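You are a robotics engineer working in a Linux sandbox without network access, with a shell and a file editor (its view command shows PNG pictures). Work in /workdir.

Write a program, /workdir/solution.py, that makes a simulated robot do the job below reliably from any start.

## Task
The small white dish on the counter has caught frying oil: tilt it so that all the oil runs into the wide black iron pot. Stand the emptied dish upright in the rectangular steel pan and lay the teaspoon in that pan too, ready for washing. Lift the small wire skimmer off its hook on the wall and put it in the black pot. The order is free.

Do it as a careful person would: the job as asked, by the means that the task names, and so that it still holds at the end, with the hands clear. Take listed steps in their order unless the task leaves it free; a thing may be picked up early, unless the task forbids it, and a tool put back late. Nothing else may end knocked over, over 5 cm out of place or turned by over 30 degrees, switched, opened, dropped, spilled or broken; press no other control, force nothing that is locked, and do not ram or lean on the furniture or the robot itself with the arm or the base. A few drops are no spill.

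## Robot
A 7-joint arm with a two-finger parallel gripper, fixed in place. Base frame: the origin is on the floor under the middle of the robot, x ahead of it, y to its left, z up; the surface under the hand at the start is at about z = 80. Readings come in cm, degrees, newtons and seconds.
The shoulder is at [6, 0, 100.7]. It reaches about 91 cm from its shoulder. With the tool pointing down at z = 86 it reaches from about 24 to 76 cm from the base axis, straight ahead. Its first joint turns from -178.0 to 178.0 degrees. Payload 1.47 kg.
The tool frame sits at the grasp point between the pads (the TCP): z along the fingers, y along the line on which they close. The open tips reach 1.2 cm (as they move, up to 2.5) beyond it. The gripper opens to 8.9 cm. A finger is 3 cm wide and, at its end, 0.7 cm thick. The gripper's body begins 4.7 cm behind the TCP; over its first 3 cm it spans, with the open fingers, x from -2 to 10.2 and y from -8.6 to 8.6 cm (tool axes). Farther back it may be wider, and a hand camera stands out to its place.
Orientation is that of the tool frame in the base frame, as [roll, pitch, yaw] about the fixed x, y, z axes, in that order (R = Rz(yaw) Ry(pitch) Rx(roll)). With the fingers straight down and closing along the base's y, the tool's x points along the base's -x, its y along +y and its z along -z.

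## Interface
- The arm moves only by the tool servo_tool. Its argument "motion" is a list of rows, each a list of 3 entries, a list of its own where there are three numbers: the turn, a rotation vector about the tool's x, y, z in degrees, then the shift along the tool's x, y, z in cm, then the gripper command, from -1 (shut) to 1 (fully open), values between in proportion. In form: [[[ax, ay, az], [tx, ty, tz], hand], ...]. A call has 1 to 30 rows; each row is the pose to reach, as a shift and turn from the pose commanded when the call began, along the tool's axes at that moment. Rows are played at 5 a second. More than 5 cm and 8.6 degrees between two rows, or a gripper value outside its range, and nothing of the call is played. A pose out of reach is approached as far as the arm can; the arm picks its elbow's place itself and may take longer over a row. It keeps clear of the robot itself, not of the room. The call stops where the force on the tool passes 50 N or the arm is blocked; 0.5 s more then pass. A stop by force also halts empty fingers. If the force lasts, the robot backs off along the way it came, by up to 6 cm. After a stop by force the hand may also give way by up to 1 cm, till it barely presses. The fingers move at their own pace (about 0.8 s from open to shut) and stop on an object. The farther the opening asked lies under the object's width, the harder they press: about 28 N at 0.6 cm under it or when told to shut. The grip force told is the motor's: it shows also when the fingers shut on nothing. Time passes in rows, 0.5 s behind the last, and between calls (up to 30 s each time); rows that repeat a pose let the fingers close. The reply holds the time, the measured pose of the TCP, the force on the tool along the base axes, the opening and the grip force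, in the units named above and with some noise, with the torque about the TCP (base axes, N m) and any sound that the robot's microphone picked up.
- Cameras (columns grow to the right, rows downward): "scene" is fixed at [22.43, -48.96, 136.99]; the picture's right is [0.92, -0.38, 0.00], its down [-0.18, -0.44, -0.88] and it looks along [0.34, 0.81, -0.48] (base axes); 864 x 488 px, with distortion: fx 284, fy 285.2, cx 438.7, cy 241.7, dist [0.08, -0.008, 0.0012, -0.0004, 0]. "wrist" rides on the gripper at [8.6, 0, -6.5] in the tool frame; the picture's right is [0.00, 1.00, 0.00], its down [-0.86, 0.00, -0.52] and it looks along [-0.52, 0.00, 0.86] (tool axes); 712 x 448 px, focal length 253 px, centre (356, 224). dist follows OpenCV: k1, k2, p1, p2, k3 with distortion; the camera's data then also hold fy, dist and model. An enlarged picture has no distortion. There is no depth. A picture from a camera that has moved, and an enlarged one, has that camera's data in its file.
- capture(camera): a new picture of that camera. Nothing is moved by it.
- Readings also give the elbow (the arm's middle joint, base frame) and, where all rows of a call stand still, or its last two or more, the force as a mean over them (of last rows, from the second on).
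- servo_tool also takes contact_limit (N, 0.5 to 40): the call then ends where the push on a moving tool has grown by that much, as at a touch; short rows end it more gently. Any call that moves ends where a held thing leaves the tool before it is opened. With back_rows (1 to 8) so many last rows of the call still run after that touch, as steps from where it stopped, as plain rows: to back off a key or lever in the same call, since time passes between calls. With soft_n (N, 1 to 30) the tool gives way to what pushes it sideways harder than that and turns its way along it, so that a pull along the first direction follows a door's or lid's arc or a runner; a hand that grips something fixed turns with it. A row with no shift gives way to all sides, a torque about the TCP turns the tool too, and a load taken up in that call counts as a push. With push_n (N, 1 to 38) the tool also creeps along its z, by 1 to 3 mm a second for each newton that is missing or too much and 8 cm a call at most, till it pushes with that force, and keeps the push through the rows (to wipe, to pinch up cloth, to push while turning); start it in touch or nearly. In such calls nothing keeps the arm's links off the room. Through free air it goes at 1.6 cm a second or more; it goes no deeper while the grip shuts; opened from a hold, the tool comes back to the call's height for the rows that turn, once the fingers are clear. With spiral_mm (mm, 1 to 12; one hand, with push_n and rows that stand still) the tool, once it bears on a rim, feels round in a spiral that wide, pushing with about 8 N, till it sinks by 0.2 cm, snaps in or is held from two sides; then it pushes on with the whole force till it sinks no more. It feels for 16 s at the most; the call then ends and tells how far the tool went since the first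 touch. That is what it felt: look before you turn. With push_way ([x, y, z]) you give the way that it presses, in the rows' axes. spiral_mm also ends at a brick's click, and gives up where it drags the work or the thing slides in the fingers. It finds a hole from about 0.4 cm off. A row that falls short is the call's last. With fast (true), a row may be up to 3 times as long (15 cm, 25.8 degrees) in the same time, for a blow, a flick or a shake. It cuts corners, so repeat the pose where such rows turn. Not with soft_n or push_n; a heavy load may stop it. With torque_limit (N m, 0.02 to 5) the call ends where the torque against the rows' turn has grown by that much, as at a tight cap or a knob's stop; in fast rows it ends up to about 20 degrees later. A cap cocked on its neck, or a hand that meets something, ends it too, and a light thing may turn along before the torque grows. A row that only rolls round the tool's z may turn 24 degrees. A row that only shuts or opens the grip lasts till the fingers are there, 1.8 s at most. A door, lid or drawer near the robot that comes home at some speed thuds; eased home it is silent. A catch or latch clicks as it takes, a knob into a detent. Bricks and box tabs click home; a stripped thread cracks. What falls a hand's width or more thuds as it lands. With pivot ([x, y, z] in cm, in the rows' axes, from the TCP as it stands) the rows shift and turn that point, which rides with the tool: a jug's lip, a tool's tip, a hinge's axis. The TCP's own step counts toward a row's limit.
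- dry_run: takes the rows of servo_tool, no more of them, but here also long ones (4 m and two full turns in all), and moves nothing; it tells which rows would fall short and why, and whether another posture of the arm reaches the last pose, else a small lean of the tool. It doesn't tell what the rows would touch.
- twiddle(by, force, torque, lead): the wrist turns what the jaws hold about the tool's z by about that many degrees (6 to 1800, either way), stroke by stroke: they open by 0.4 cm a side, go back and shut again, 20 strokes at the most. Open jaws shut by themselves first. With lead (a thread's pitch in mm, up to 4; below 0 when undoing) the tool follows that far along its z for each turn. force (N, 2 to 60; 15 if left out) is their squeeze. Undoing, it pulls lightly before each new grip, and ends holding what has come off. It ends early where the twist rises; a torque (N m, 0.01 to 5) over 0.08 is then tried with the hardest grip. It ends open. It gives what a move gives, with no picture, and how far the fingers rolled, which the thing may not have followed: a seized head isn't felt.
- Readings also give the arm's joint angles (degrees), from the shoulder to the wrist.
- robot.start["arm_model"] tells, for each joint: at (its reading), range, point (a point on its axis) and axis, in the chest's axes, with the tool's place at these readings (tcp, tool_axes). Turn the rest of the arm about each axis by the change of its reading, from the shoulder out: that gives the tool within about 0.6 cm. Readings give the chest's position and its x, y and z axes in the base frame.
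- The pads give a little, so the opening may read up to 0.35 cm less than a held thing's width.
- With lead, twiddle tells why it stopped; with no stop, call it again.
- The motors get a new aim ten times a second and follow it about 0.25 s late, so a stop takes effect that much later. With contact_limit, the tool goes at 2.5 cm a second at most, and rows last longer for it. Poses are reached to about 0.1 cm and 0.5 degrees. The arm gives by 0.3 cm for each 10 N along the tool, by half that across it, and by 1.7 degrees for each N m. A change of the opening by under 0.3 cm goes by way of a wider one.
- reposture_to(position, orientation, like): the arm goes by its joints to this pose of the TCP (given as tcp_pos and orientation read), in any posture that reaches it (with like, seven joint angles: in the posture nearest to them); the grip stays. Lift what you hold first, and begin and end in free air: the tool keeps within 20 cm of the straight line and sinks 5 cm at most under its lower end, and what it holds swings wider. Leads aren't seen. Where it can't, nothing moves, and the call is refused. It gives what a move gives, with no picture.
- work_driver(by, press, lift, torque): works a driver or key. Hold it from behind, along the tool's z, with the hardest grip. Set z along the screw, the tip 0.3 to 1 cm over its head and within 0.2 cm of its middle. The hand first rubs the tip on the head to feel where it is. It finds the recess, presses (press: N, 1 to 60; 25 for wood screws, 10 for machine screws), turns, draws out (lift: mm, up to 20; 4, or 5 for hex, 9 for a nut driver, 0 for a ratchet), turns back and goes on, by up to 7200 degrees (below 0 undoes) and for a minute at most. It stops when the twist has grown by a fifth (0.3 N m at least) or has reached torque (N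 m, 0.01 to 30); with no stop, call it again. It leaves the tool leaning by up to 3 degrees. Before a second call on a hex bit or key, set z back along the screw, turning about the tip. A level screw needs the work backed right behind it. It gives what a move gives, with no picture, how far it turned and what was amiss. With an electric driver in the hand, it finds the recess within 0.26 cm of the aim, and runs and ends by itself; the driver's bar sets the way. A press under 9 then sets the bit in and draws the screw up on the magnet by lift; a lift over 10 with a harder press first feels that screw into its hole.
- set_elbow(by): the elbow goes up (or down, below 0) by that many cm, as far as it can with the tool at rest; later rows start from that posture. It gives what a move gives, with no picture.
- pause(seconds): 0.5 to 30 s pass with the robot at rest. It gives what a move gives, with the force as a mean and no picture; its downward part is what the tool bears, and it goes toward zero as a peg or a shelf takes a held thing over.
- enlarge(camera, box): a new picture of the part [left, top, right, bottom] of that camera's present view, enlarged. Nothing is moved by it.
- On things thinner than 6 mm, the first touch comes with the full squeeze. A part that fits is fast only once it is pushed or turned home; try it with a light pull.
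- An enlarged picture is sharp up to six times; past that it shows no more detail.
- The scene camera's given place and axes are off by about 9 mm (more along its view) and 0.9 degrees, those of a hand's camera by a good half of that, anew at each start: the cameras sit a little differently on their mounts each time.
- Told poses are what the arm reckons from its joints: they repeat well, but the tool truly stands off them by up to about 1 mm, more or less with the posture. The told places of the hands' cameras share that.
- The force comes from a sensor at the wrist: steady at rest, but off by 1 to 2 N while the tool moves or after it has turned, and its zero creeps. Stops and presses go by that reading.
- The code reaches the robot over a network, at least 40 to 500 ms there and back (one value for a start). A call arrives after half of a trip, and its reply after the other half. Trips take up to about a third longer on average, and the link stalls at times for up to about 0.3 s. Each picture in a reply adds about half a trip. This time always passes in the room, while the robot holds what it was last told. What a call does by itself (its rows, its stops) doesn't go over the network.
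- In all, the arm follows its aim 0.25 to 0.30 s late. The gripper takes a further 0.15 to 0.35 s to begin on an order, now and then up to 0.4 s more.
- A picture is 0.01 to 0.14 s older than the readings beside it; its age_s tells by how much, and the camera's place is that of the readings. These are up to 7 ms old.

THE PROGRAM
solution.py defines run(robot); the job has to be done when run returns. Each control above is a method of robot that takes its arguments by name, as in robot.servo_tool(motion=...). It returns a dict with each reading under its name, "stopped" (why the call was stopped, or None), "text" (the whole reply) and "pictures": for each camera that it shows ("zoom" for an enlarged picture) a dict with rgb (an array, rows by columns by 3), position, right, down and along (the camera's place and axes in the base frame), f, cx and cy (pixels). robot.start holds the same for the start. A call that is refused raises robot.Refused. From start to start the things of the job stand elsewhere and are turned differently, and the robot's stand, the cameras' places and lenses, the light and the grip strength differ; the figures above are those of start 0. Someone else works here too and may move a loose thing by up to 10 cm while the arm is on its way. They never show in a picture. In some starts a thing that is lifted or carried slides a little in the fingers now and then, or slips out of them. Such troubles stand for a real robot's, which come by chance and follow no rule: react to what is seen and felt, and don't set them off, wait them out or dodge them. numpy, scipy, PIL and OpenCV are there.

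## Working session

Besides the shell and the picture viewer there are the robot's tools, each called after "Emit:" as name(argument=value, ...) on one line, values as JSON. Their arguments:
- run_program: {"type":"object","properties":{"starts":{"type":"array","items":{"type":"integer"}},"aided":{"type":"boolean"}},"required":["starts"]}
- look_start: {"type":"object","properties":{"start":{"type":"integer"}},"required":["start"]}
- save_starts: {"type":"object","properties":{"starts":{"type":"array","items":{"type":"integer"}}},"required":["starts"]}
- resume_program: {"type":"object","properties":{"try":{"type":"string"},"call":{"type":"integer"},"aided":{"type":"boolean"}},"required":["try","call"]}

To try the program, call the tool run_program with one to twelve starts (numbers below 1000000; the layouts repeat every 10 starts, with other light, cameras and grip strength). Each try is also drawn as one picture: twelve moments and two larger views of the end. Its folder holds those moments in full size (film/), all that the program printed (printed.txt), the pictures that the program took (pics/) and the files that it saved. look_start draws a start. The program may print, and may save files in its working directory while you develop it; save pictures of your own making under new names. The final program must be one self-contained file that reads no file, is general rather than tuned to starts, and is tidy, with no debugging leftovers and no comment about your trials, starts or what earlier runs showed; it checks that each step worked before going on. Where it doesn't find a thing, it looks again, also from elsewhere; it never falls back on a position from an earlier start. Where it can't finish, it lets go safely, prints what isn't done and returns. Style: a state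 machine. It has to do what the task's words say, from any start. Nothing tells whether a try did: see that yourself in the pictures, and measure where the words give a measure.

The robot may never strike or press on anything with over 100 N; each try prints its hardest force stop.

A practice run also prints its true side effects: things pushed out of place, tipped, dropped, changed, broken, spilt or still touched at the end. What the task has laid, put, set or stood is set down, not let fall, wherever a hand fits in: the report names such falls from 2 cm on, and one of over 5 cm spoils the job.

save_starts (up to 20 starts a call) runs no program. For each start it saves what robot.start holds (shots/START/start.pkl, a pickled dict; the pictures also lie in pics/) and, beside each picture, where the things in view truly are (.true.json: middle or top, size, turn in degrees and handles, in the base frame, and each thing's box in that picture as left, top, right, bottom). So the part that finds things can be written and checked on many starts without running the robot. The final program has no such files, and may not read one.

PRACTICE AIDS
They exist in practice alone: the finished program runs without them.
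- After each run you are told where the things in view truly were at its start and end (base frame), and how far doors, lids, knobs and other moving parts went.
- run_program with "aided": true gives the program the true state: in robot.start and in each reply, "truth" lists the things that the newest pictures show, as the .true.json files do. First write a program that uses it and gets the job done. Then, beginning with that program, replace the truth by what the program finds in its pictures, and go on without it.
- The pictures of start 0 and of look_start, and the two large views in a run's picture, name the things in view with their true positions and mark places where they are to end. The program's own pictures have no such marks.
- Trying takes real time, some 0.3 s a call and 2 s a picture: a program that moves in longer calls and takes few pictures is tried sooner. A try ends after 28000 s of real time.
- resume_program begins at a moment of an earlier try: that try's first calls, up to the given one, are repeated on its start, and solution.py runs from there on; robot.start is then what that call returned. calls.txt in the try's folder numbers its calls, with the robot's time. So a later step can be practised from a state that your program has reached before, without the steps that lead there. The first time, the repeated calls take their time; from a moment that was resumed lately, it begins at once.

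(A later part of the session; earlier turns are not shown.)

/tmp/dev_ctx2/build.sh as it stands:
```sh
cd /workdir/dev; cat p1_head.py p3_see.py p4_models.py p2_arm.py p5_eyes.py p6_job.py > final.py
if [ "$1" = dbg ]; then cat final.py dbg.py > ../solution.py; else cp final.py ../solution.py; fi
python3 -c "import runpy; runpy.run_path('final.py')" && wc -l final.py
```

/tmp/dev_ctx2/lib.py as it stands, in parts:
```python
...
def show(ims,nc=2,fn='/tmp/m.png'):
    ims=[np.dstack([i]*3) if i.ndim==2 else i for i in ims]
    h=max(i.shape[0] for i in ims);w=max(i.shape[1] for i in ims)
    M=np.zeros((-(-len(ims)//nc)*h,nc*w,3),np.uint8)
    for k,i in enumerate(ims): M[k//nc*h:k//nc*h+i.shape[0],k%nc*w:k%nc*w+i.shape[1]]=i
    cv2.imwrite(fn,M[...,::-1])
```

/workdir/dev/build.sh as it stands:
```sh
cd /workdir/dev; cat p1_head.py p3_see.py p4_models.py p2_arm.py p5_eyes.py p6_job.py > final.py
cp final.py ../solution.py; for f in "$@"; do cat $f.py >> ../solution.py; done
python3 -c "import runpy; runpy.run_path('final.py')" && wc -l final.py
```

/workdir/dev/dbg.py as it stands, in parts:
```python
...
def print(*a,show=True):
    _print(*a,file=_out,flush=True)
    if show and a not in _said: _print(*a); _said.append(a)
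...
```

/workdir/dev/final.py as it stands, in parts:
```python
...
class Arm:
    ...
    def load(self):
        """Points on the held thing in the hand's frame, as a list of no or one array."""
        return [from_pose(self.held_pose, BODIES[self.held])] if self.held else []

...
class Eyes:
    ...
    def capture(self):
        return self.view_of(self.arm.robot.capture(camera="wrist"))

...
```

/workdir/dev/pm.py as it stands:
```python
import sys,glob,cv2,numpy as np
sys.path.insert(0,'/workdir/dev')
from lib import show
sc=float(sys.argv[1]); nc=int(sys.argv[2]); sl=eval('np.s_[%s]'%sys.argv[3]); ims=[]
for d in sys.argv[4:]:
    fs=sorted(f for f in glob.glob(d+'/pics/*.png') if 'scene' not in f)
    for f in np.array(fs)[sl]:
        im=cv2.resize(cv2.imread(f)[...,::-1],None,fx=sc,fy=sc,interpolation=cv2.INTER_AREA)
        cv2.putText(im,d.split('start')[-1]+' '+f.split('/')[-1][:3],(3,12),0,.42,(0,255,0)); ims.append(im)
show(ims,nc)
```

View /workdir/runs/020_start117/film.png

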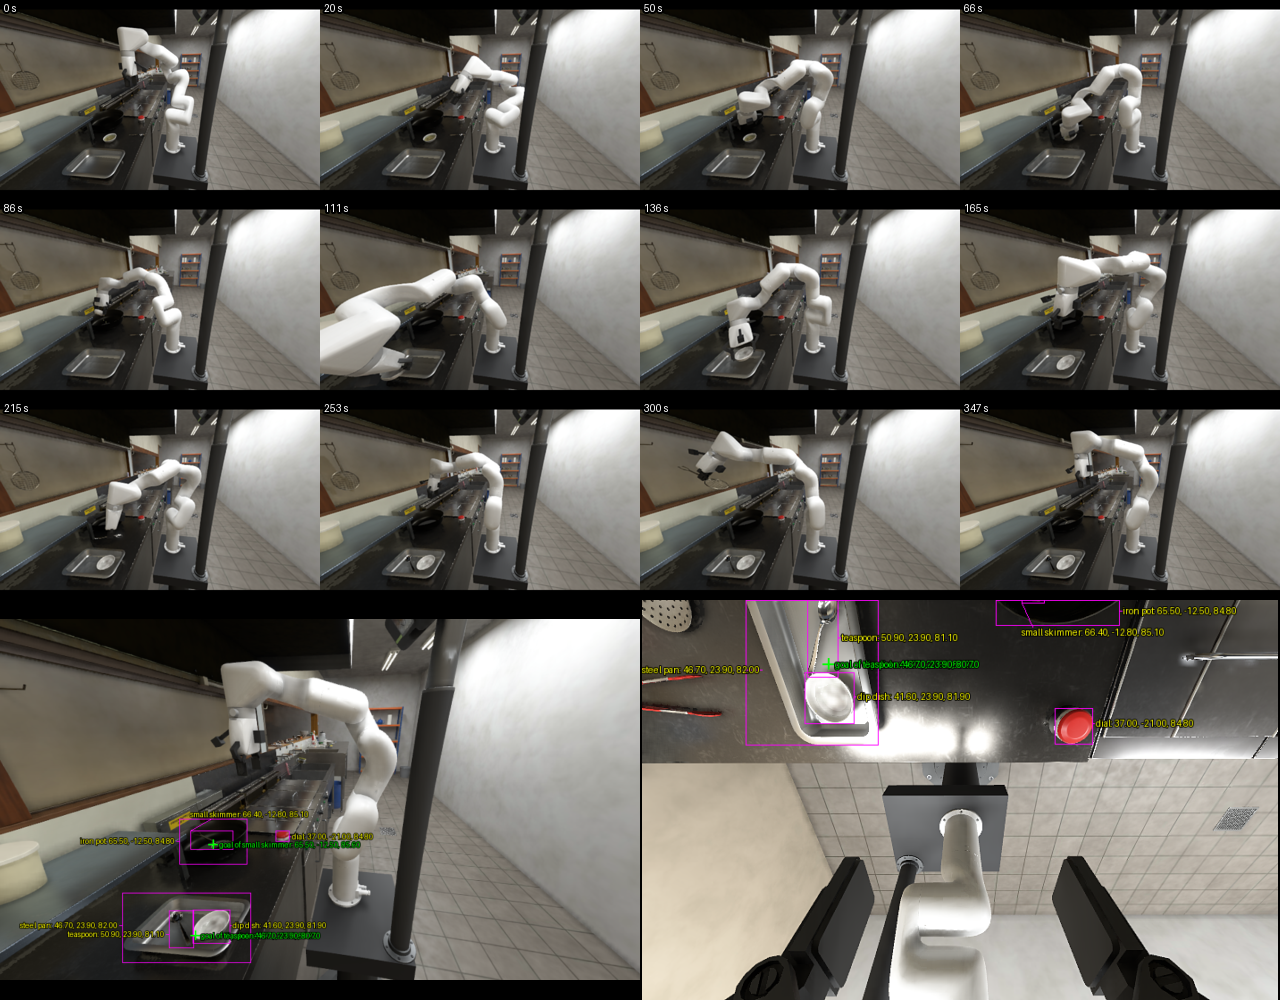

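```bash
cd /workdir; python3 - <<'EOF'
import json,glob
for s in range(110,120):
    j=json.load(open(f'runs/020_start{s}/pics/000_scene.json')); print(s, j.get('position'))
for n in ('049','056'):
    j=json.load(open(f'runs/020_start117/pics/{n}_wrist.json')); print(n, {k:j[k] for k in ('position','along','right')})
EOF
cat > solution.py <<'EOF'
def run(robot):
    print(robot.start["text"][:900])
    robot.capture(camera="wrist"); robot.capture(camera="scene")
    print(robot.pause(seconds=1)["contact_force"])
EOF
```

```text
110 [5.72, 49.35, 136.78]
111 [23.09, -64.44, 137.23]
112 [21.84, -63.81, 137.16]
113 [5.92, 49.5, 136.87]
114 [5.99, 49.8, 136.82]
115 [6.08, 49.79, 136.96]
116 [6.0, -64.64, 152.88]
117 [5.15, 63.81, 137.18]
118 [5.63, 49.22, 136.81]
119 [22.72, -64.09, 137.06]
049 {'position': [65.99, -10.55, 104.56], 'along': [0.0031, 0.0184, -0.9998], 'right': [-0.9782, 0.2075, 0.0008]}
056 {'position': [66.01, -10.54, 108.53], 'along': [0.0006, 0.0206, -0.9998], 'right': [-0.9787, 0.205, 0.0036]}
```

Emit:
resume_program(try="020_start117", call=49)

```text
start 117: the program ran to its end; ended at 119 s after 3 calls; force stops 0; side effects: used dish is still touched; picture: runs/021_start117/film.png
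truly, at the start (base frame, cm): dip dish middle [52.0, 5.0, 81.5], turned -90.0 degrees; iron pot middle [65.5, -12.5, 84.8], turned 0.0 degrees; steel pan middle [46.7, 23.9, 82.0], turned 0.0 degrees; teaspoon middle [34.2, -1.8, 80.7], turned 179.0 degrees; small skimmer middle [89.1, 10.0, 130.6], turned -90.0 degrees; dial middle [37.0, -21.0, 84.8], turned to 0.0 degrees (shut 0.0, open 355.0)
truly, at the end (base frame, cm): dip dish middle [51.9, 24.0, 88.6], turned -102.0 degrees; iron pot middle [65.5, -12.5, 84.8], turned 0.0 degrees; steel pan middle [46.7, 23.9, 82.0], turned 0.0 degrees; teaspoon middle [34.2, -1.8, 80.7], turned 179.0 degrees; small skimmer middle [89.1, 10.0, 130.6], turned -90.0 degrees; empty lard tub middle [82.5, 30.0, 102.3], turned -90.0 degrees; lard tub lid middle [82.5, 30.0, 106.9], turned -90.0 degrees; skimmer middle [57.0, 60.0, 80.9], turned -90.0 degrees
truly, parts that move: dial turns from 0 (shut) to 355 (open) degrees: 0 at the start, 0 to 0 on the way, 0 at the end
time_s: 116.5
tcp_pos: [51.91, 23.94, 89.84]
orientation: [179.7, -30.3, -50.0]
contact_force: [0.2, 0.0, -0.6]
moment: [0.02, 0.03, 0.0]
gripper_width: 8.27
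gripper_force: 24.9
joint angles: [5.4, 16.8, 36.3, 114.0, -46.6, 62.6, 116.9]
elbow: [18.2, 4.29, 127.51]
joints allow a turn about the tool's z of: [60.0, -300.0]
chest position: [-0.01, 0.0, 100.71]
chest axes: [[1.0, 0.0, 0.0], [0.0, 1.0, 0.0], [0.0, 0.0, 1.0]]
stopped in row 11: the force on the tool changed by as much as was asked; the commanded pose now lies on the row's line, as far along as the tool got
[0.3, 0.1, -0.6]
```

```bash
cd /workdir; bash dev/build.sh; ls runs | tail -2
```

```text
1473 final.py
020_start119
021_start117
```

```bash
cd /workdir; md5sum solution.py; ls runs/021_start117/pics; python3 - <<'EOF'
import cv2,glob,numpy as np
fs=sorted(glob.glob('runs/021_start117/pics/*.png'))[-2:]
ims=[cv2.imread(f) for f in fs]; print(fs)
ims=[cv2.resize(i,(int(i.shape[1]*448/i.shape[0]),448)) for i in ims]
cv2.imwrite('/tmp/m.png',np.hstack(ims))
EOF
```

```text
1de28cc8a1ca95394cac4a5dcb41a481  solution.py
066_wrist.json
066_wrist.png
068_scene.json
068_scene.png
['runs/021_start117/pics/066_wrist.png', 'runs/021_start117/pics/068_scene.png']
```

View /tmp/m.png

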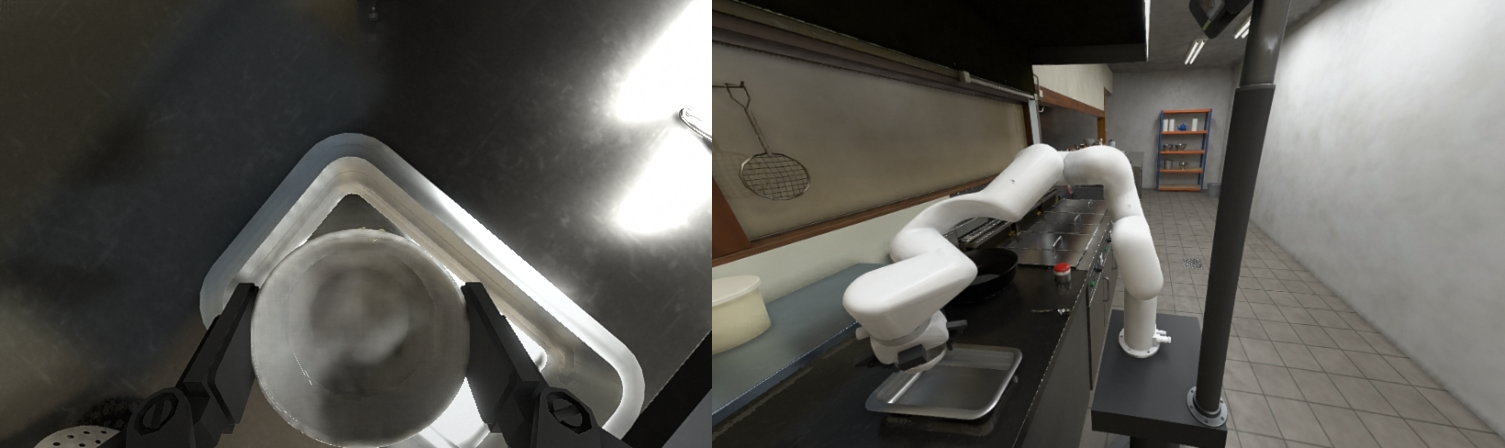

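```bash
cd /workdir; cat > dev/endpics.py <<'EOF'
import sys,glob,cv2,numpy as np
sys.path.insert(0,'/workdir/dev')
from lib import show
ims=[]
for d in sys.argv[1:]:
    fs=sorted(f for f in glob.glob(d+'/pics/*.png') if 'scene' not in f)
    for f in (fs[-2],fs[-1]):
        im=cv2.imread(f)[...,::-1][0:300,190:520]
        im=cv2.resize(im,None,fx=.8,fy=.8,interpolation=cv2.INTER_AREA)
        cv2.putText(im,d.split('start')[-1],(3,12),0,.45,(0,255,0)); ims.append(im)
show(ims,6)
EOF
python3 dev/endpics.py runs/020_start11*
```

```text
(no output)
```

View /tmp/m.png

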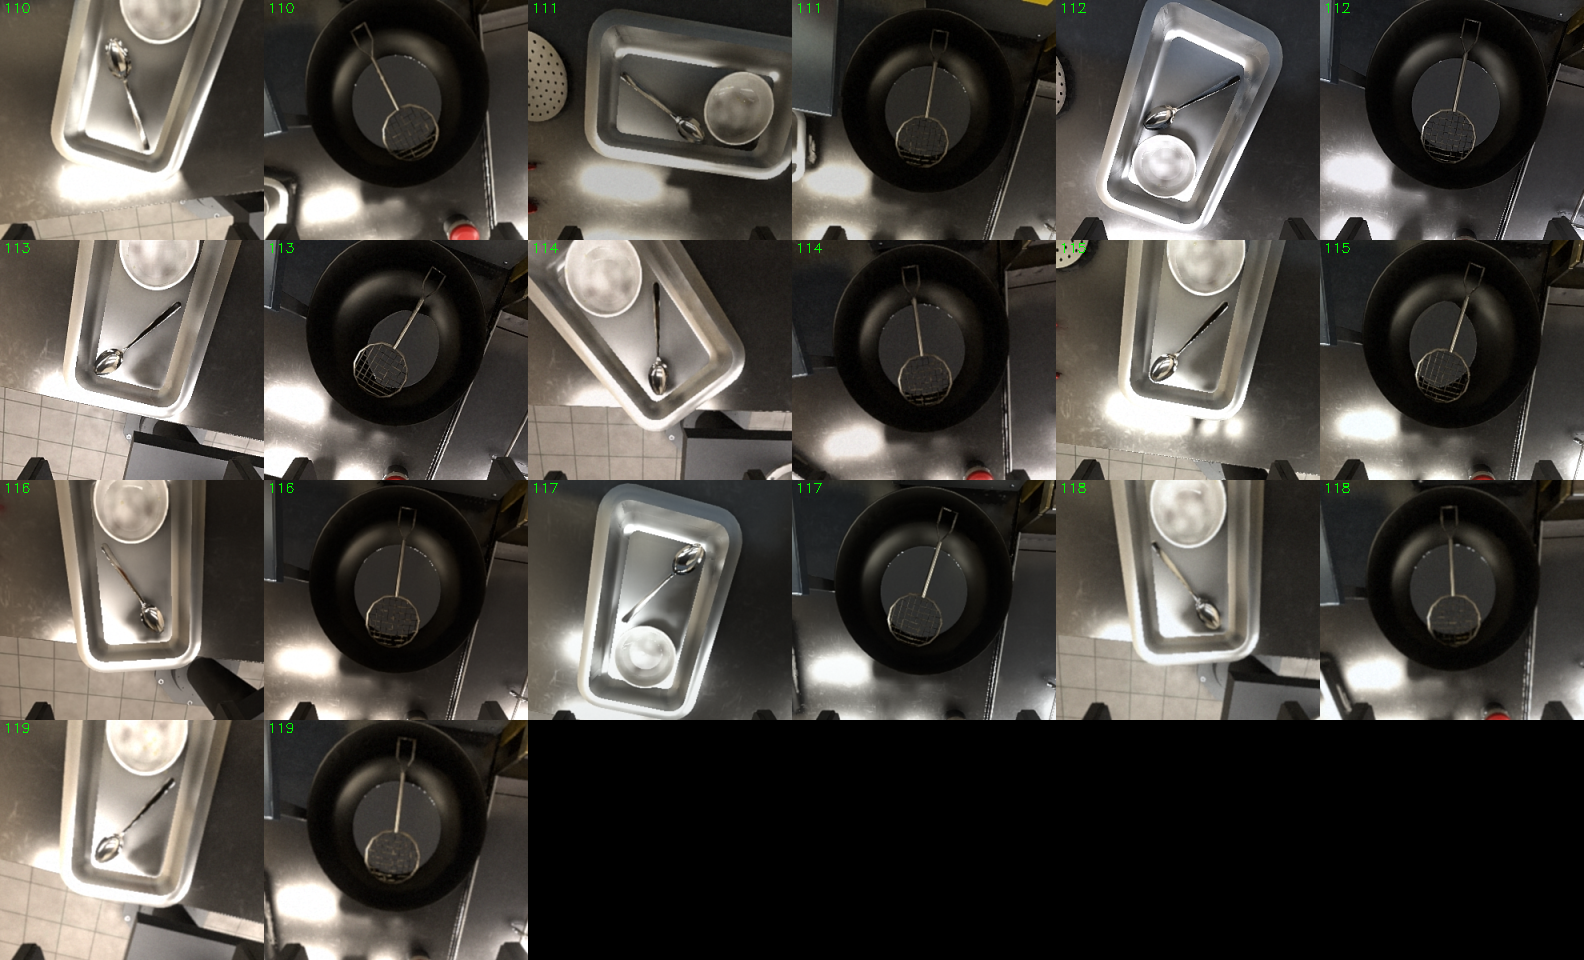

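Emit:
run_program(starts=[2020,3131,4242,5353,6464,7575,8686,9797,10808,11919,12021,13135])

```text
start 2020: the program ran to its end; ended at 364 s after 180 calls; force stops 0; side effects: none; picture: runs/022_start2020/film.png
truly, at the start (base frame, cm): dip dish middle [47.0, 20.0, 81.5], turned -90.0 degrees; iron pot middle [60.5, 2.5, 84.8], turned 0.0 degrees; steel pan middle [41.8, 39.0, 82.0], turned -25.0 degrees; teaspoon middle [31.8, 12.1, 80.7], turned -10.0 degrees; small skimmer middle [84.1, 25.0, 130.6], turned -90.0 degrees; dial middle [32.0, -6.0, 84.8], turned to 0.0 degrees (shut 0.0, open 355.0); kitchen timer middle [32.0, -6.0, 81.7], turned -90.0 degrees
truly, at the end (base frame, cm): dip dish middle [47.2, 36.3, 81.9], turned 12.0 degrees; iron pot middle [60.5, 2.5, 84.8], turned 0.0 degrees; steel pan middle [41.8, 39.0, 82.0], turned -25.0 degrees; teaspoon middle [38.5, 40.6, 81.1], turned -168.0 degrees; small skimmer middle [61.0, 2.8, 84.8], turned -75.0 degrees; dial middle [32.0, -6.0, 84.8], turned to 0.0 degrees (shut 0.0, open 355.0); kitchen timer middle [32.0, -6.0, 81.7], turned -90.0 degrees
truly, parts that move: dial turns from 0 (shut) to 355 (open) degrees: 0 at the start, 0 to 0 on the way, 0 at the end
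PICK_SPOON: the spoon is not where it was
The job is done.

start 3131: the program ran to its end; ended at 293 s after 145 calls; force stops 0; side effects: none; picture: runs/022_start3131/film.png
truly, at the start (base frame, cm): dip dish middle [35.3, -0.8, 81.5], turned 5.0 degrees; iron pot middle [62.2, -4.7, 84.8], turned 156.0 degrees; steel pan middle [51.8, 31.2, 82.0], turned 90.0 degrees; teaspoon middle [26.0, 21.9, 80.7], turned -70.0 degrees; small skimmer middle [84.1, 15.0, 130.6], turned -90.0 degrees; dial middle [32.0, -16.0, 84.8], turned to 0.0 degrees (shut 0.0, open 355.0)
truly, at the end (base frame, cm): dip dish middle [51.5, 26.2, 81.9], turned -143.0 degrees; iron pot middle [62.2, -4.7, 84.8], turned 156.0 degrees; steel pan middle [51.8, 31.2, 82.0], turned 90.0 degrees; teaspoon middle [51.9, 35.6, 81.1], turned -48.0 degrees; small skimmer middle [63.0, -4.4, 84.8], turned -89.0 degrees; dial middle [32.0, -16.0, 84.8], turned to 0.0 degrees (shut 0.0, open 355.0); kitchen timer middle [32.0, -16.0, 81.7], turned -90.0 degrees
truly, parts that move: dial turns from 0 (shut) to 355 (open) degrees: 0 at the start, 0 to 0 on the way, 0 at the end
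The job is done.

start 4242: the program ran to its end; ended at 319 s after 146 calls; force stops 0; side effects: none; picture: runs/022_start4242/film.png
truly, at the start (base frame, cm): dip dish middle [27.2, 7.3, 81.5], turned -126.0 degrees; iron pot middle [60.5, -2.5, 84.8], turned 0.0 degrees; steel pan middle [48.9, 37.6, 82.0], turned -13.0 degrees; teaspoon middle [28.2, 21.7, 80.7], turned 107.0 degrees; small skimmer middle [84.1, 20.0, 130.6], turned -90.0 degrees; dial middle [32.0, -11.0, 84.8], turned to 0.0 degrees (shut 0.0, open 355.0); kitchen timer middle [32.0, -11.0, 81.7], turned -90.0 degrees
truly, at the end (base frame, cm): dip dish middle [43.9, 38.6, 81.9], turned 95.0 degrees; iron pot middle [60.5, -2.5, 84.8], turned 0.0 degrees; steel pan middle [48.9, 37.6, 82.0], turned -13.0 degrees; teaspoon middle [52.3, 36.9, 81.1], turned 124.0 degrees; small skimmer middle [61.1, -2.6, 84.6], turned -90.0 degrees; dial middle [32.0, -11.0, 84.8], turned to 0.0 degrees (shut 0.0, open 355.0); kitchen timer middle [32.0, -11.0, 81.7], turned -90.0 degrees
truly, parts that move: dial turns from 0 (shut) to 355 (open) degrees: 0 at the start, 0 to 0 on the way, 0 at the end; left fryer power button slides from 0 (shut) to 4 (open) mm: -0 at the start, -0 to -0 on the way, -0 at the end
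The job is done.

start 5353: the program ran to its end; ended at 275 s after 146 calls; force stops 0; side effects: none; picture: runs/022_start5353/film.png
truly, at the start (base frame, cm): dip dish middle [47.0, 5.0, 81.5], turned -90.0 degrees; iron pot middle [60.5, -12.5, 84.8], turned 0.0 degrees; steel pan middle [37.6, 24.6, 82.0], turned -1.0 degrees; teaspoon middle [28.4, -3.9, 80.7], turned 20.0 degrees; small skimmer middle [84.1, 10.0, 130.6], turned -90.0 degrees; dial middle [32.0, -21.0, 84.8], turned to 0.0 degrees (shut 0.0, open 355.0)
truly, at the end (base frame, cm): dip dish middle [42.9, 24.6, 81.9], turned -107.0 degrees; iron pot middle [60.5, -12.5, 84.8], turned 0.0 degrees; steel pan middle [37.6, 24.6, 82.0], turned -1.0 degrees; teaspoon middle [33.7, 24.8, 81.1], turned 142.0 degrees; small skimmer middle [61.2, -12.6, 84.9], turned -105.0 degrees; dial middle [32.0, -21.0, 84.8], turned to 0.0 degrees (shut 0.0, open 355.0)
truly, parts that move: dial turns from 0 (shut) to 355 (open) degrees: 0 at the start, 0 to 0 on the way, 0 at the end
The job is done.

start 6464: the program ran to its end; ended at 315 s after 149 calls; force stops 0; side effects: none; picture: runs/022_start6464/film.png
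truly, at the start (base frame, cm): dip dish middle [47.0, 10.0, 81.5], turned -90.0 degrees; iron pot middle [60.5, -7.5, 84.8], turned 0.0 degrees; steel pan middle [34.8, 30.2, 82.0], turned 39.0 degrees; teaspoon middle [30.2, 2.9, 80.7], turned -170.0 degrees; small skimmer middle [84.1, 15.0, 130.6], turned -90.0 degrees; dial middle [32.0, -16.0, 84.8], turned to 0.0 degrees (shut 0.0, open 355.0)
truly, at the end (base frame, cm): dip dish middle [38.8, 33.8, 81.9], turned 38.0 degrees; iron pot middle [54.5, -7.0, 84.8], turned 0.0 degrees; steel pan middle [34.8, 30.2, 82.0], turned 39.0 degrees; teaspoon middle [33.2, 28.3, 81.1], turned -175.0 degrees; small skimmer middle [54.5, -7.7, 84.8], turned -166.0 degrees; dial middle [32.0, -16.0, 84.8], turned to 0.0 degrees (shut 0.0, open 355.0); kitchen timer middle [32.0, -16.0, 81.7], turned -90.0 degrees
truly, parts that move: dial turns from 0 (shut) to 355 (open) degrees: 0 at the start, 0 to 0 on the way, 0 at the end; left fryer power button slides from 0 (shut) to 4 (open) mm: -0 at the start, -0 to -0 on the way, -0 at the end
The job is done.

start 7575: the program ran to its end; ended at 353 s after 180 calls; force stops 0; side effects: none; picture: runs/022_start7575/film.png
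truly, at the start (base frame, cm): dip dish middle [58.7, 8.4, 81.5], turned 104.0 degrees; iron pot middle [65.5, -12.5, 84.8], turned 0.0 degrees; steel pan middle [49.5, 29.7, 82.0], turned -3.0 degrees; teaspoon middle [33.6, -7.7, 80.7], turned 79.0 degrees; small skimmer middle [89.1, 10.0, 130.6], turned -90.0 degrees
truly, at the end (base frame, cm): dip dish middle [54.6, 29.5, 81.9], turned 125.0 degrees; iron pot middle [65.5, -12.5, 84.8], turned 0.0 degrees; steel pan middle [49.5, 29.7, 82.0], turned -2.0 degrees; teaspoon middle [45.2, 30.4, 81.1], turned 142.0 degrees; small skimmer middle [66.2, -12.2, 84.9], turned -105.0 degrees; dial middle [37.0, -21.0, 84.8], turned to 0.0 degrees (shut 0.0, open 355.0); kitchen timer middle [37.0, -21.0, 81.7], turned -90.0 degrees
truly, parts that move: dial turns from 0 (shut) to 355 (open) degrees: 0 at the start, 0 to 0 on the way, 0 at the end; left fryer power button slides from 0 (shut) to 4 (open) mm: -0 at the start, -0 to -0 on the way, -0 at the end; left fryer thermostat turns from 0 (shut) to 270 (open) degrees: 0 at the start, 0 to 0 on the way, 0 at the end
SURVEY: the shelf and the counter's edges are not to be seen
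The job is done.

start 8686: the program ran to its end; ended at 276 s after 147 calls; force stops 0; side effects: none; picture: runs/022_start8686/film.png
truly, at the start (base frame, cm): dip dish middle [40.8, -12.8, 81.5], turned 8.0 degrees; iron pot middle [41.0, -44.5, 84.8], turned -45.0 degrees; steel pan middle [51.9, 3.5, 82.0], turned 145.0 degrees; teaspoon middle [29.5, -19.7, 80.7], turned 176.0 degrees; small skimmer middle [73.6, -45.4, 130.6], turned -135.0 degrees
truly, at the end (base frame, cm): dip dish middle [57.3, -0.3, 81.9], turned 11.0 degrees; iron pot middle [41.0, -44.5, 84.8], turned -45.0 degrees; steel pan middle [51.9, 3.5, 82.0], turned 145.0 degrees; teaspoon middle [49.6, 5.2, 81.1], turned -179.0 degrees; small skimmer middle [41.9, -45.0, 85.0], turned -134.0 degrees; dial middle [14.8, -30.4, 84.8], turned to 0.0 degrees (shut 0.0, open 355.0); kitchen timer middle [14.8, -30.4, 81.7], turned -135.0 degrees
truly, parts that move: dial turns from 0 (shut) to 355 (open) degrees: 0 at the start, 0 to 0 on the way, 0 at the end
The job is done.

start 9797: the program ran to its end; ended at 271 s after 146 calls; force stops 0; side effects: none; picture: runs/022_start9797/film.png
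truly, at the start (base frame, cm): dip dish middle [52.0, 5.0, 81.5], turned -90.0 degrees; iron pot middle [65.5, -12.5, 84.8], turned 0.0 degrees; steel pan middle [46.7, 23.9, 82.0], turned 0.0 degrees; teaspoon middle [34.2, -1.8, 80.7], turned 179.0 degrees; small skimmer middle [89.1, 10.0, 130.6], turned -90.0 degrees; dial middle [37.0, -21.0, 84.8], turned to 0.0 degrees (shut 0.0, open 355.0)
truly, at the end (base frame, cm): dip dish middle [52.0, 24.2, 81.9], turned -101.0 degrees; iron pot middle [65.5, -12.5, 84.8], turned 0.0 degrees; steel pan middle [46.7, 23.9, 82.0], turned 0.0 degrees; teaspoon middle [42.7, 24.0, 81.1], turned -144.0 degrees; small skimmer middle [66.0, -12.6, 84.8], turned -104.0 degrees; dial middle [37.0, -21.0, 84.8], turned to 0.0 degrees (shut 0.0, open 355.0)
truly, parts that move: dial turns from 0 (shut) to 355 (open) degrees: 0 at the start, 0 to 0 on the way, 0 at the end
The job is done.

start 10808: the program ran to its end; ended at 393 s after 223 calls; force stops 0; side effects: none; picture: runs/022_start10808/film.png
truly, at the start (base frame, cm): dip dish middle [47.0, 15.0, 81.5], turned -90.0 degrees; iron pot middle [60.5, -2.5, 84.8], turned 0.0 degrees; steel pan middle [35.0, 32.1, 82.0], turned -171.0 degrees; teaspoon middle [31.6, 9.8, 80.7], turned -147.0 degrees; small skimmer middle [84.1, 20.0, 130.6], turned -90.0 degrees; dial middle [32.0, -11.0, 84.8], turned to 0.0 degrees (shut 0.0, open 355.0)
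truly, at the end (base frame, cm): dip dish middle [40.1, 32.8, 81.9], turned -110.0 degrees; iron pot middle [60.5, -2.5, 84.8], turned 0.0 degrees; steel pan middle [35.0, 32.1, 82.0], turned -171.0 degrees; teaspoon middle [30.6, 30.9, 81.1], turned -136.0 degrees; small skimmer middle [61.5, -2.3, 85.0], turned -90.0 degrees; dial middle [32.0, -11.0, 84.8], turned to 0.0 degrees (shut 0.0, open 355.0); kitchen timer middle [32.0, -11.0, 81.7], turned -90.0 degrees
truly, parts that move: dial turns from 0 (shut) to 355 (open) degrees: 0 at the start, 0 to 0 on the way, 0 at the end; left fryer power button slides from 0 (shut) to 4 (open) mm: -0 at the start, -0 to -0 on the way, -0 at the end; left fryer thermostat turns from 0 (shut) to 270 (open) degrees: 0 at the start, 0 to 0 on the way, 0 at the end
PICK_SPOON: the spoon has slipped
PICK_SPOON: a move was cut short (out of reach)
PICK_SPOON: the spoon is not where it was
The job is done.

start 11919: the program ran to its end; ended at 308 s after 146 calls; force stops 0; side effects: none; picture: runs/022_start11919/film.png
truly, at the start (base frame, cm): dip dish middle [55.9, 25.4, 81.5], turned -2.0 degrees; iron pot middle [60.5, -7.5, 84.8], turned 0.0 degrees; steel pan middle [35.7, 26.7, 82.0], turned 5.0 degrees; teaspoon middle [36.5, 8.2, 80.7], turned 60.0 degrees; small skimmer middle [84.1, 15.0, 130.6], turned -90.0 degrees; dial middle [32.0, -16.0, 84.8], turned to 0.0 degrees (shut 0.0, open 355.0)
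truly, at the end (base frame, cm): dip dish middle [40.5, 26.7, 81.9], turned -130.0 degrees; iron pot middle [60.5, -7.5, 84.8], turned 0.0 degrees; steel pan middle [35.7, 26.7, 82.0], turned 5.0 degrees; teaspoon middle [31.6, 25.9, 81.1], turned 149.0 degrees; small skimmer middle [61.4, -7.3, 84.9], turned -89.0 degrees; dial middle [32.0, -16.0, 84.8], turned to 0.0 degrees (shut 0.0, open 355.0); kitchen timer middle [32.0, -16.0, 81.7], turned -90.0 degrees
truly, parts that move: dial turns from 0 (shut) to 355 (open) degrees: 0 at the start, 0 to 0 on the way, 0 at the end; left fryer power button slides from 0 (shut) to 4 (open) mm: -0 at the start, -0 to -0 on the way, -0 at the end
The job is done.

start 12021: the program ran to its end; ended at 381 s after 207 calls; force stops 0; side effects: something was spilt; picture: runs/022_start12021/film.png
truly, at the start (base frame, cm): dip dish middle [35.3, -0.8, 81.5], turned 5.0 degrees; iron pot middle [62.2, -4.7, 84.8], turned 156.0 degrees; steel pan middle [51.8, 31.2, 82.0], turned 90.0 degrees; teaspoon middle [26.0, 21.9, 80.7], turned -70.0 degrees; small skimmer middle [84.1, 15.0, 130.6], turned -90.0 degrees; dial middle [32.0, -16.0, 84.8], turned to 0.0 degrees (shut 0.0, open 355.0)
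truly, at the end (base frame, cm): dip dish middle [51.8, 36.5, 81.9], turned 140.0 degrees; iron pot middle [62.2, -4.7, 84.8], turned 156.0 degrees; steel pan middle [51.8, 31.2, 82.0], turned 90.0 degrees; teaspoon middle [51.7, 27.4, 81.1], turned -54.0 degrees; small skimmer middle [63.0, -4.4, 84.8], turned -89.0 degrees; dial middle [32.0, -16.0, 84.8], turned to 0.0 degrees (shut 0.0, open 355.0); kitchen timer middle [32.0, -16.0, 81.7], turned -90.0 degrees
truly, parts that move: dial turns from 0 (shut) to 355 (open) degrees: 0 at the start, 0 to 0 on the way, 0 at the end; left fryer power button slides from 0 (shut) to 4 (open) mm: -0 at the start, -0 to -0 on the way, -0 at the end; left fryer thermostat turns from 0 (shut) to 270 (open) degrees: 0 at the start, 0 to 0 on the way, 0 at the end
PICK_DISH: the dish has slipped
PICK_SPOON: the spoon is not where it was
The job is done.

start 13135: the program ran to its end; ended at 272 s after 146 calls; force stops 0; side effects: none; picture: runs/022_start13135/film.png
truly, at the start (base frame, cm): dip dish middle [58.7, 8.4, 81.5], turned 104.0 degrees; iron pot middle [65.5, -12.5, 84.8], turned 0.0 degrees; steel pan middle [49.5, 29.7, 82.0], turned -3.0 degrees; teaspoon middle [33.6, -7.7, 80.7], turned 79.0 degrees; small skimmer middle [89.1, 10.0, 130.6], turned -90.0 degrees
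truly, at the end (base frame, cm): dip dish middle [54.7, 29.4, 81.9], turned 125.0 degrees; iron pot middle [65.5, -12.5, 84.8], turned 0.0 degrees; steel pan middle [49.5, 29.7, 82.0], turned -2.0 degrees; teaspoon middle [45.3, 30.0, 81.1], turned 142.0 degrees; small skimmer middle [66.2, -12.7, 84.9], turned -105.0 degrees; dial middle [37.0, -21.0, 84.8], turned to 0.0 degrees (shut 0.0, open 355.0)
truly, parts that move: dial turns from 0 (shut) to 355 (open) degrees: 0 at the start, 0 to 0 on the way, 0 at the end; left fryer power button slides from 0 (shut) to 4 (open) mm: -0 at the start, -0 to -0 on the way, -0 at the end; left fryer thermostat turns from 0 (shut) to 270 (open) degrees: 0 at the start, 0 to 0 on the way, 0 at the end
The job is done.
```

```bash
cd /workdir; cat dev/p3_see.py dev/p4_models.py
```

```text
# ---------------------------------------------------------------- pictures

def edge_field(rgb):
    """Edges as vectors at twice their normal's angle, and their strength, which levels off with contrast."""
    shades = cv2.GaussianBlur(np.sqrt(rgb.astype(np.float32) + 10), None, 0.7)
    right, down = (cv2.Scharr(shades, cv2.CV_32F, *order, scale=1 / 32) for order in ((1, 0), (0, 1)))
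    field = np.dstack([(right ** 2 - down ** 2).mean(axis=2), (2 * right * down).mean(axis=2)])
    shading = np.sqrt(sum((cv2.GaussianBlur(slope, None, 4) ** 2).mean(axis=2) for slope in (right, down)))
    strength = np.maximum(np.sqrt(np.linalg.norm(field, axis=2)) - shading, 0)
    strength /= cv2.GaussianBlur(cv2.dilate(strength, np.ones((3, 3))), None, 1) + 0.25
    return cv2.GaussianBlur(np.dstack([unit(field), np.ones_like(strength)]) * strength[..., None], None, 0.8)


def texture(rgb):
    """A grey picture without the slow changes of light."""
    shades = np.log(cv2.cvtColor(rgb, cv2.COLOR_RGB2GRAY).astype(np.float32) + 25)
    detail = cv2.GaussianBlur(shades, None, 0.8) - cv2.GaussianBlur(shades, None, 5)
    return (128 + 120 * np.tanh(4 * detail)).astype(np.uint8)


def sampled(image, pixels, border=cv2.BORDER_CONSTANT):
    return cv2.remap(image, np.clip(pixels, -9, 9999).astype(np.float32), None, cv2.INTER_LINEAR, borderMode=border)


@dataclasses.dataclass
class View:
    """A picture of the hand camera."""

    picture: dict
    mount: np.ndarray  # the camera's shift and turn from its told place
    blockers: list  # clouds of points which hide what lies behind them
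    scale: float = 1.0

    def __post_init__(self):
        picture = self.picture
        told = Rotation.from_matrix(np.column_stack([picture["right"], picture["down"], picture["along"]]))
        self.origin = picture["position"] + told.apply(self.mount[:3])
        self.axes = (told * Rotation.from_rotvec(self.mount[3:], degrees=True)).as_matrix()
        self.focal, self.centre = self.scale * picture["f"], self.scale * np.array([picture["cx"], picture["cy"]]) - 0.5

    def project(self, points):
        local = (points - self.origin) @ self.axes
        return local[..., :2] / np.maximum(local[..., 2:], 0.01) * self.focal + self.centre

    def rays(self, pixels):
        return unit(np.column_stack([(pixels - self.centre) / self.focal, np.ones(len(pixels))]) @ self.axes.T)

    def rgb(self):
        return cv2.resize(np.asarray(self.picture["rgb"], np.uint8), None, None, self.scale, self.scale, cv2.INTER_AREA)

    def clear(self):
        """1 where no blocker hides the room."""
        mask = np.ones(self.rgb.shape[:2], np.uint8)
        for points in self.blockers:
            ahead = points[(points - self.origin) @ self.axes[:, 2] > 1]
            if len(ahead):
                cv2.fillConvexPoly(mask, cv2.convexHull(self.project(ahead).astype(np.int32)), 0)
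        return cv2.erode(mask, np.ones((5, 5)), borderValue=0)

    def edges(self):
        """The edge field, with the mask as its last layer."""
        return np.dstack([edge_field(self.rgb), np.ones_like(self.clear)]) * self.clear[..., None]

    @property
    def counter_homography(self):
        lens = np.array([[self.focal, 0, self.centre[0]], [0, self.focal, self.centre[1]], [0, 0, 1]])
        return lens @ self.axes.T @ np.column_stack([direction(0), direction(90), COUNTER_Z * UP - self.origin])


def matches(first, second):
    """Pixels of the same spots in two views."""
    warp, size = first.counter_homography @ np.linalg.inv(second.counter_homography), first.clear.shape[::-1]
    here = texture(first.rgb)
    there = texture(cv2.warpPerspective(second.rgb, warp, size, flags=cv2.INTER_CUBIC, borderMode=cv2.BORDER_REPLICATE))
    shared = cv2.erode(first.clear & cv2.warpPerspective(second.clear, warp, size), np.ones((15, 15)), borderValue=0)
    spots = cv2.goodFeaturesToTrack(here, 300, 0.03, 7, mask=shared, blockSize=5)
    if spots is None:
        return np.zeros((2, 0, 2))
    found, tracked, mismatch = cv2.calcOpticalFlowPyrLK(here, there, spots, None, winSize=(13, 13))
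    back = cv2.calcOpticalFlowPyrLK(there, here, found, None, winSize=(13, 13))[0]
    good = (tracked > 0) & (mismatch < 20) & (np.linalg.norm(back - spots, axis=2) < 0.3)
    return spots[good], cv2.perspectiveTransform(found, np.linalg.inv(warp))[good]


def camera_mount(views):
    """The mount with which the rays of matching pixels meet."""
    pairs = [(a, b, *matches(views[a], views[b])) for a, b in itertools.combinations(range(len(views)), 2)
             if gap(views[a].origin, views[b].origin) > 3]

    def misses(mount):
        mounted, found = [dataclasses.replace(view, mount=mount) for view in views], [0.3 * mount]
        for a, b, here, there in pairs:
            base, rays = unit(mounted[b].origin - mounted[a].origin), mounted[b].rays(there)
            planes = np.cross(base, mounted[a].rays(here)), np.cross(base, rays)
            found.append(mounted[a].focal * (planes[0] * rays).sum(axis=1) / np.linalg.norm(np.hstack(planes), axis=1))
        return np.concatenate(found)

    mount = np.zeros(6)
    for tolerance in (3, 1, 0.3, 0.15):
        mount = least_squares(misses, mount, loss="cauchy", f_scale=tolerance).x
    if np.sum(np.abs(misses(mount)) < 0.3) < 80:
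        raise StepFailed("the pictures have too little in common to gauge the camera")
    return mount


class Outline:
    """A thing's edges in its own frame.

    Each part is a list of lines. Along the busy lines the picture has edges of any direction, and
    along the calm ones it has none. A score of 'sure' or more tells the thing from its look-alikes.
    """

    def __init__(self, *parts, spacing, sure, turns=(0,), busy=(), calm=()):
        parts = [*parts, busy, calm] if busy else [*parts, calm]
        points, tangents, owners = [], [], []
        for owner, lines in enumerate(parts):
            for line in map(np.array, lines):
                marks = np.r_[0, np.cumsum(np.linalg.norm(np.diff(line, axis=0), axis=1))]
                stops = np.linspace(0, marks[-1], int(marks[-1] / spacing) + 2)
                line = np.column_stack([np.interp(stops, marks, values) for values in line.T])
                points += list((line[1:] + line[:-1]) / 2)
                tangents += list(unit(np.diff(line, axis=0)))
                owners += [owner] * (len(line) - 1)
        self.spacing, self.sure, self.turns = spacing, sure, turns
        self.points, self.tangents = np.array(points), np.array(tangents)
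        self.radius = np.linalg.norm(self.points[:, :2], axis=1).max()
        members = np.equal.outer(range(len(parts)), owners)
        self.weights = members / np.maximum(members.sum(axis=1, keepdims=True), 1)
        self.undirected = members[-2 if busy else -1:].any(axis=0)

    def wanted(self, tangents):
        """What each point asks of the edge field, given the tangents in the picture."""
        x, y = unit(tangents).T
        return np.where(self.undirected[:, None], [0, 0, 1], np.column_stack([y * y - x * x, -2 * x * y, 0 * x]))

    @staticmethod
    def rating(support):
        """Joins the parts' edge support to one figure, which is low if any part is missing."""
        return np.exp(np.log(np.maximum(support[:-1], 0) + 1e-3).mean(axis=0)) - 0.35 * support[-1]

    def support(self, views, pose):
        """For each part, the sum of its edge support and of its share in sight over the views."""
        points = from_pose(pose, [self.points, self.points + 0.05 * self.tangents])
        support, seen = 0, 0
        for view in views:
            pixels, onward = view.project(points)
            edges = sampled(view.edges, pixels[None])[0]
            support += self.weights @ (edges[:, :3] * self.wanted(onward - pixels)).sum(axis=1)
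            seen += self.weights @ edges[:, 3]
        return support, seen

    def score(self, views, pose):
        support, seen = self.support(views, pose)
        return self.rating(support / np.maximum(seen, 0.6))

    def refine(self, views, pose, free):
        """The best score near the pose, changing only these of its entries, and the pose that has it."""
        steps = np.diag(np.repeat([1, np.degrees(1 / self.radius)], 3))[list(free)]
        simplex = 0.25 * np.eye(len(free) + 1, len(free), -1)
        best = minimize(lambda change: -self.score(views, pose + change @ steps), simplex[0], method="Nelder-Mead",
                        options={"initial_simplex": simplex, "xatol": 0.01, "fatol": 0.001})
        return -best.fun, pose + best.x @ steps

    def tilted(self, views, source, pose):
        """Of the heights and leans that look much like this level pose in the source view, the best in all views."""
        head = self.weights[0] @ self.points
        spot = from_pose(pose, head)
        ray = unit(source.origin - spot)
        axes = unit(direction(pose[3]) + np.outer(np.linspace(-0.64, 0.64, 17), ray))
        return max((pose_putting(head, spot + rise * ray, bearing(axis), np.degrees(np.arcsin(axis[2])))
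                    for rise in np.linspace(-3, 3, 13) for axis in axes), key=functools.partial(self.score, views))

    def candidates(self, views, plane, low, high, turns, count=8):
        """The likeliest poses with the thing's foot on a rectangle of the plane, at one of these turns."""
        cell, reach = self.spacing, int(self.radius / self.spacing) + 2
        xs, ys = (first + cell * np.arange(-reach, int((last - first) / cell) + reach + 1, 0.5)
                  for first, last in zip(low, high))
        grid = from_pose(plane, np.dstack(np.meshgrid(xs, ys, np.median(self.points[:, 2]))))
        field, visible = 0, 0
        for view in views:
            pixels = view.project(grid)
            clear = sampled(view.clear, pixels).astype(np.float32)[..., None]
            field += edge_field(sampled(view.rgb, pixels, cv2.BORDER_REPLICATE)) * clear
            visible += clear
        layers = cv2.split(cv2.pyrDown(field / np.maximum(visible, len(views) / 2)))
        maps = []
        for turn in turns:
            turned = axes_of(make_pose(UP, turn))[:2]
            columns, rows = np.round(turned @ self.points.T / cell).astype(int) + reach
            support = []
            for weights in self.weights:
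                stamps = np.zeros((2 * reach + 1, 2 * reach + 1, 3), np.float32)
                np.add.at(stamps, (rows, columns), self.wanted(self.tangents @ turned.T) * weights[:, None])
                support.append(sum(cv2.matchTemplate(layer, stamp, cv2.TM_CCORR)
                                   for layer, stamp in zip(layers, cv2.split(stamps)) if stamp.any()))
            maps.append(self.rating(support))
        best, best_turn = np.max(maps, axis=0), np.argmax(maps, axis=0)
        peaks = np.argwhere((best == cv2.dilate(best, np.ones((5, 5)))) & (best > 0.02))
        return [make_pose(from_pose(plane, [low[0] + column * cell, low[1] + row * cell, 0]),
                          plane[3] + turns[best_turn[row, column]], *plane[4:])
                for row, column in sorted(peaks, key=lambda peak: -best[tuple(peak)])[:count]]


# ---------------------------------------------------------------- shapes of the kitchen and its things

def both_sides(*points):
    return [np.array(points), np.array(points) * [1, -1, 1]]


def pan_sides(inset):
    length, width = PAN_HALF - [PAN_CORNER, inset]
    return both_sides((-length, width, PAN_HEIGHT), (length, width, PAN_HEIGHT))


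def pan_ends(inset):
    corner = circle(PAN_CORNER - inset, 8, 90) + [*(PAN_HALF - PAN_CORNER), PAN_HEIGHT]
    return [line * [side, 1, 1] for side in (1, -1) for line in both_sides(corner[0] * [1, 0, 1], *corner)]


# The kitchen's own frame has its origin on the counter, under the shelf's front corner on the
# fryers' side. Its x runs toward the wall and its y along the shelf.
FIXTURES = {
    "shelf": ((0, 0, SHELF_HEIGHT - 1.6), (SHELF_DEPTH, SHELF_LENGTH, SHELF_HEIGHT)),
    "near leg": ((0, 0, 0), (2.7, 2.7, SHELF_HEIGHT)),
    "far leg": ((0, SHELF_LENGTH - 2.7, 0), (2.7, SHELF_LENGTH, SHELF_HEIGHT)),
    "things on the shelf": ((11.5, 21, SHELF_HEIGHT), (SHELF_DEPTH, SHELF_LENGTH, SHELF_HEIGHT + 12)),
    "wall under the window": ((SHELF_DEPTH, -200, -80), (99, 200, 33)),
    "wall beside the window": ((SHELF_DEPTH, 16.4, -80), (99, 200, 200)),
    "window": ((SHELF_DEPTH + 4.5, -200, -80), (99, 200, 200)),
    "hood": ((11, -200, 74), (99, 30, 200)),
    "supply box": ((19, -60, 0), (99, -7, 16)),
    "fryer backs": ((10, -200, 0), (99, COUNTER_END, 14)),
    "fryer covers": ((COUNTER_FRONT, -200, -80), (99, COUNTER_END, 2)),
    "fryer handles": ((-22, -200, 0), (-12, COUNTER_END - 10, 6.5)),
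}
# Beyond the work area lie other utensils, among them a larger skimmer, which are no part of the job.
WORK_AREA = (COUNTER_FRONT, COUNTER_END), (SHELF_DEPTH, SHELF_LENGTH - 10)
SHELF_CORNERS = np.array([(1, 0, 1), (0, 0, 1), (0, 1, 1), (1, 1, 1), (1, 0, 1)]) * [SHELF_DEPTH, SHELF_LENGTH, SHELF_HEIGHT]
SHELF_EDGES = [[edge] for edge in itertools.pairwise(SHELF_CORNERS)]
COUNTER_EDGES = [[(COUNTER_FRONT, COUNTER_END, 0), (COUNTER_FRONT, SHELF_LENGTH, 0)],
                 [(COUNTER_FRONT, COUNTER_END, 1.1), (0, COUNTER_END, 1.1)]]

# The spoon's x points to its bowl, and the skimmer's to its hanging loop.
SPOON_BOWL = [circle(1, 24) * [2.3, 1.42, 0] + [4.7, 0, 0.95]]
SPOON_HANDLE = both_sides((-7, 0, 0.2), *np.linspace((-6.7, 0.42, 0.25), (2.3, 0.2, 1.05), 7))
SKIMMER_RING = [circle(5.2, 36) - [6.5, 0, 0]]
SKIMMER_ROD = both_sides(*np.linspace((-1.3, 0.38, 0), (7.3, 0.38, 0), 6))
SKIMMER_LOOP = both_sides((7.3, 0.1, 0), (9.35, 1.4, 0), (11.8, 1.4, 0))

OUTLINES = {
    "shelf": Outline(*SHELF_EDGES, spacing=0.8, sure=0.2, turns=range(-90, 91, 2)),
    "kitchen": Outline(*SHELF_EDGES, COUNTER_EDGES, spacing=0.8, sure=0.22),
    "dish": Outline([circle(4.28, 48) + 2.85 * UP], spacing=0.25, sure=0.32, calm=[circle(2, 24) + 2 * UP]),
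    "pot": Outline([circle(13.8, 72) + 9.5 * UP], spacing=0.5, sure=0.26),
    "pan": Outline(pan_ends(0) + pan_ends(PAN_FLANGE), pan_sides(0) + pan_sides(PAN_FLANGE),
                   spacing=0.4, sure=0.36, turns=range(0, 180, 4)),
    "spoon": Outline(SPOON_BOWL, SPOON_HANDLE, spacing=0.25, sure=0.23, turns=range(0, 360, 4),
                     busy=[circle(1, 24) * [1.7, 0.8, 0] + [4.7, 0, 0.7]],
                     calm=both_sides((-7.8, 0, 0.2), (-7.2, 1.1, 0.2), (1.7, 1, 1), (3.5, 2.1, 1), (6, 2, 1), (7.8, 0.3, 1))),
    "skimmer": Outline(SKIMMER_RING, SKIMMER_ROD, SKIMMER_LOOP, spacing=0.25, sure=0.24, turns=range(0, 360, 3)),
}
GRIP_WIDTHS = {"dish": (7.9, 8.7), "spoon": (0.45, 1.1), "skimmer": (0.5, 1.1)}
BODIES = {
    "shelf": block((0, SHELF_DEPTH, 0, SHELF_LENGTH, SHELF_HEIGHT - 1.6), (0, SHELF_DEPTH, 0, SHELF_LENGTH, SHELF_HEIGHT), 2),
    "dish": np.vstack([circle(DISH_RADIUS, 16) + DISH_HEIGHT * UP, circle(2.5, 8)]),
    "spoon": np.vstack(SPOON_BOWL + SPOON_HANDLE),
    "skimmer": np.vstack(SKIMMER_RING + SKIMMER_ROD + SKIMMER_LOOP),
}
```

```bash
cd /workdir; sed -n 14,50p runs/022_start12021/calls.txt | tr '\n' ';'; python3 dev/pm.py 0.55 4 '7:19' runs/022_start12021
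```

```text
14 39.3 s servo_tool;15 40.7 s reposture_to;16 41.3 s dry_run;17 43.9 s servo_tool;18 44.0 s capture;19 47.9 s dry_run;20 51.3 s servo_tool;21 55.6 s servo_tool;22 56.6 s servo_tool;23 56.7 s capture;24 59.0 s servo_tool;25 59.1 s capture;26 61.1 s servo_tool;27 61.2 s capture;28 63.3 s servo_tool;29 65.9 s servo_tool;30 67.4 s servo_tool;31 68.6 s servo_tool;32 73.5 s servo_tool;33 74.6 s reposture_to;34 76.3 s servo_tool;35 76.6 s dry_run;36 79.1 s servo_tool;37 79.2 s capture;38 80.0 s dry_run;39 83.3 s servo_tool;40 83.4 s capture;41 84.2 s dry_run;42 87.8 s servo_tool;43 87.9 s capture;44 88.7 s dry_run;45 93.1 s servo_tool;46 93.2 s capture;47 95.1 s dry_run;48 96.9 s servo_tool;49 101.2 s servo_tool;50 102.1 s servo_tool;
```

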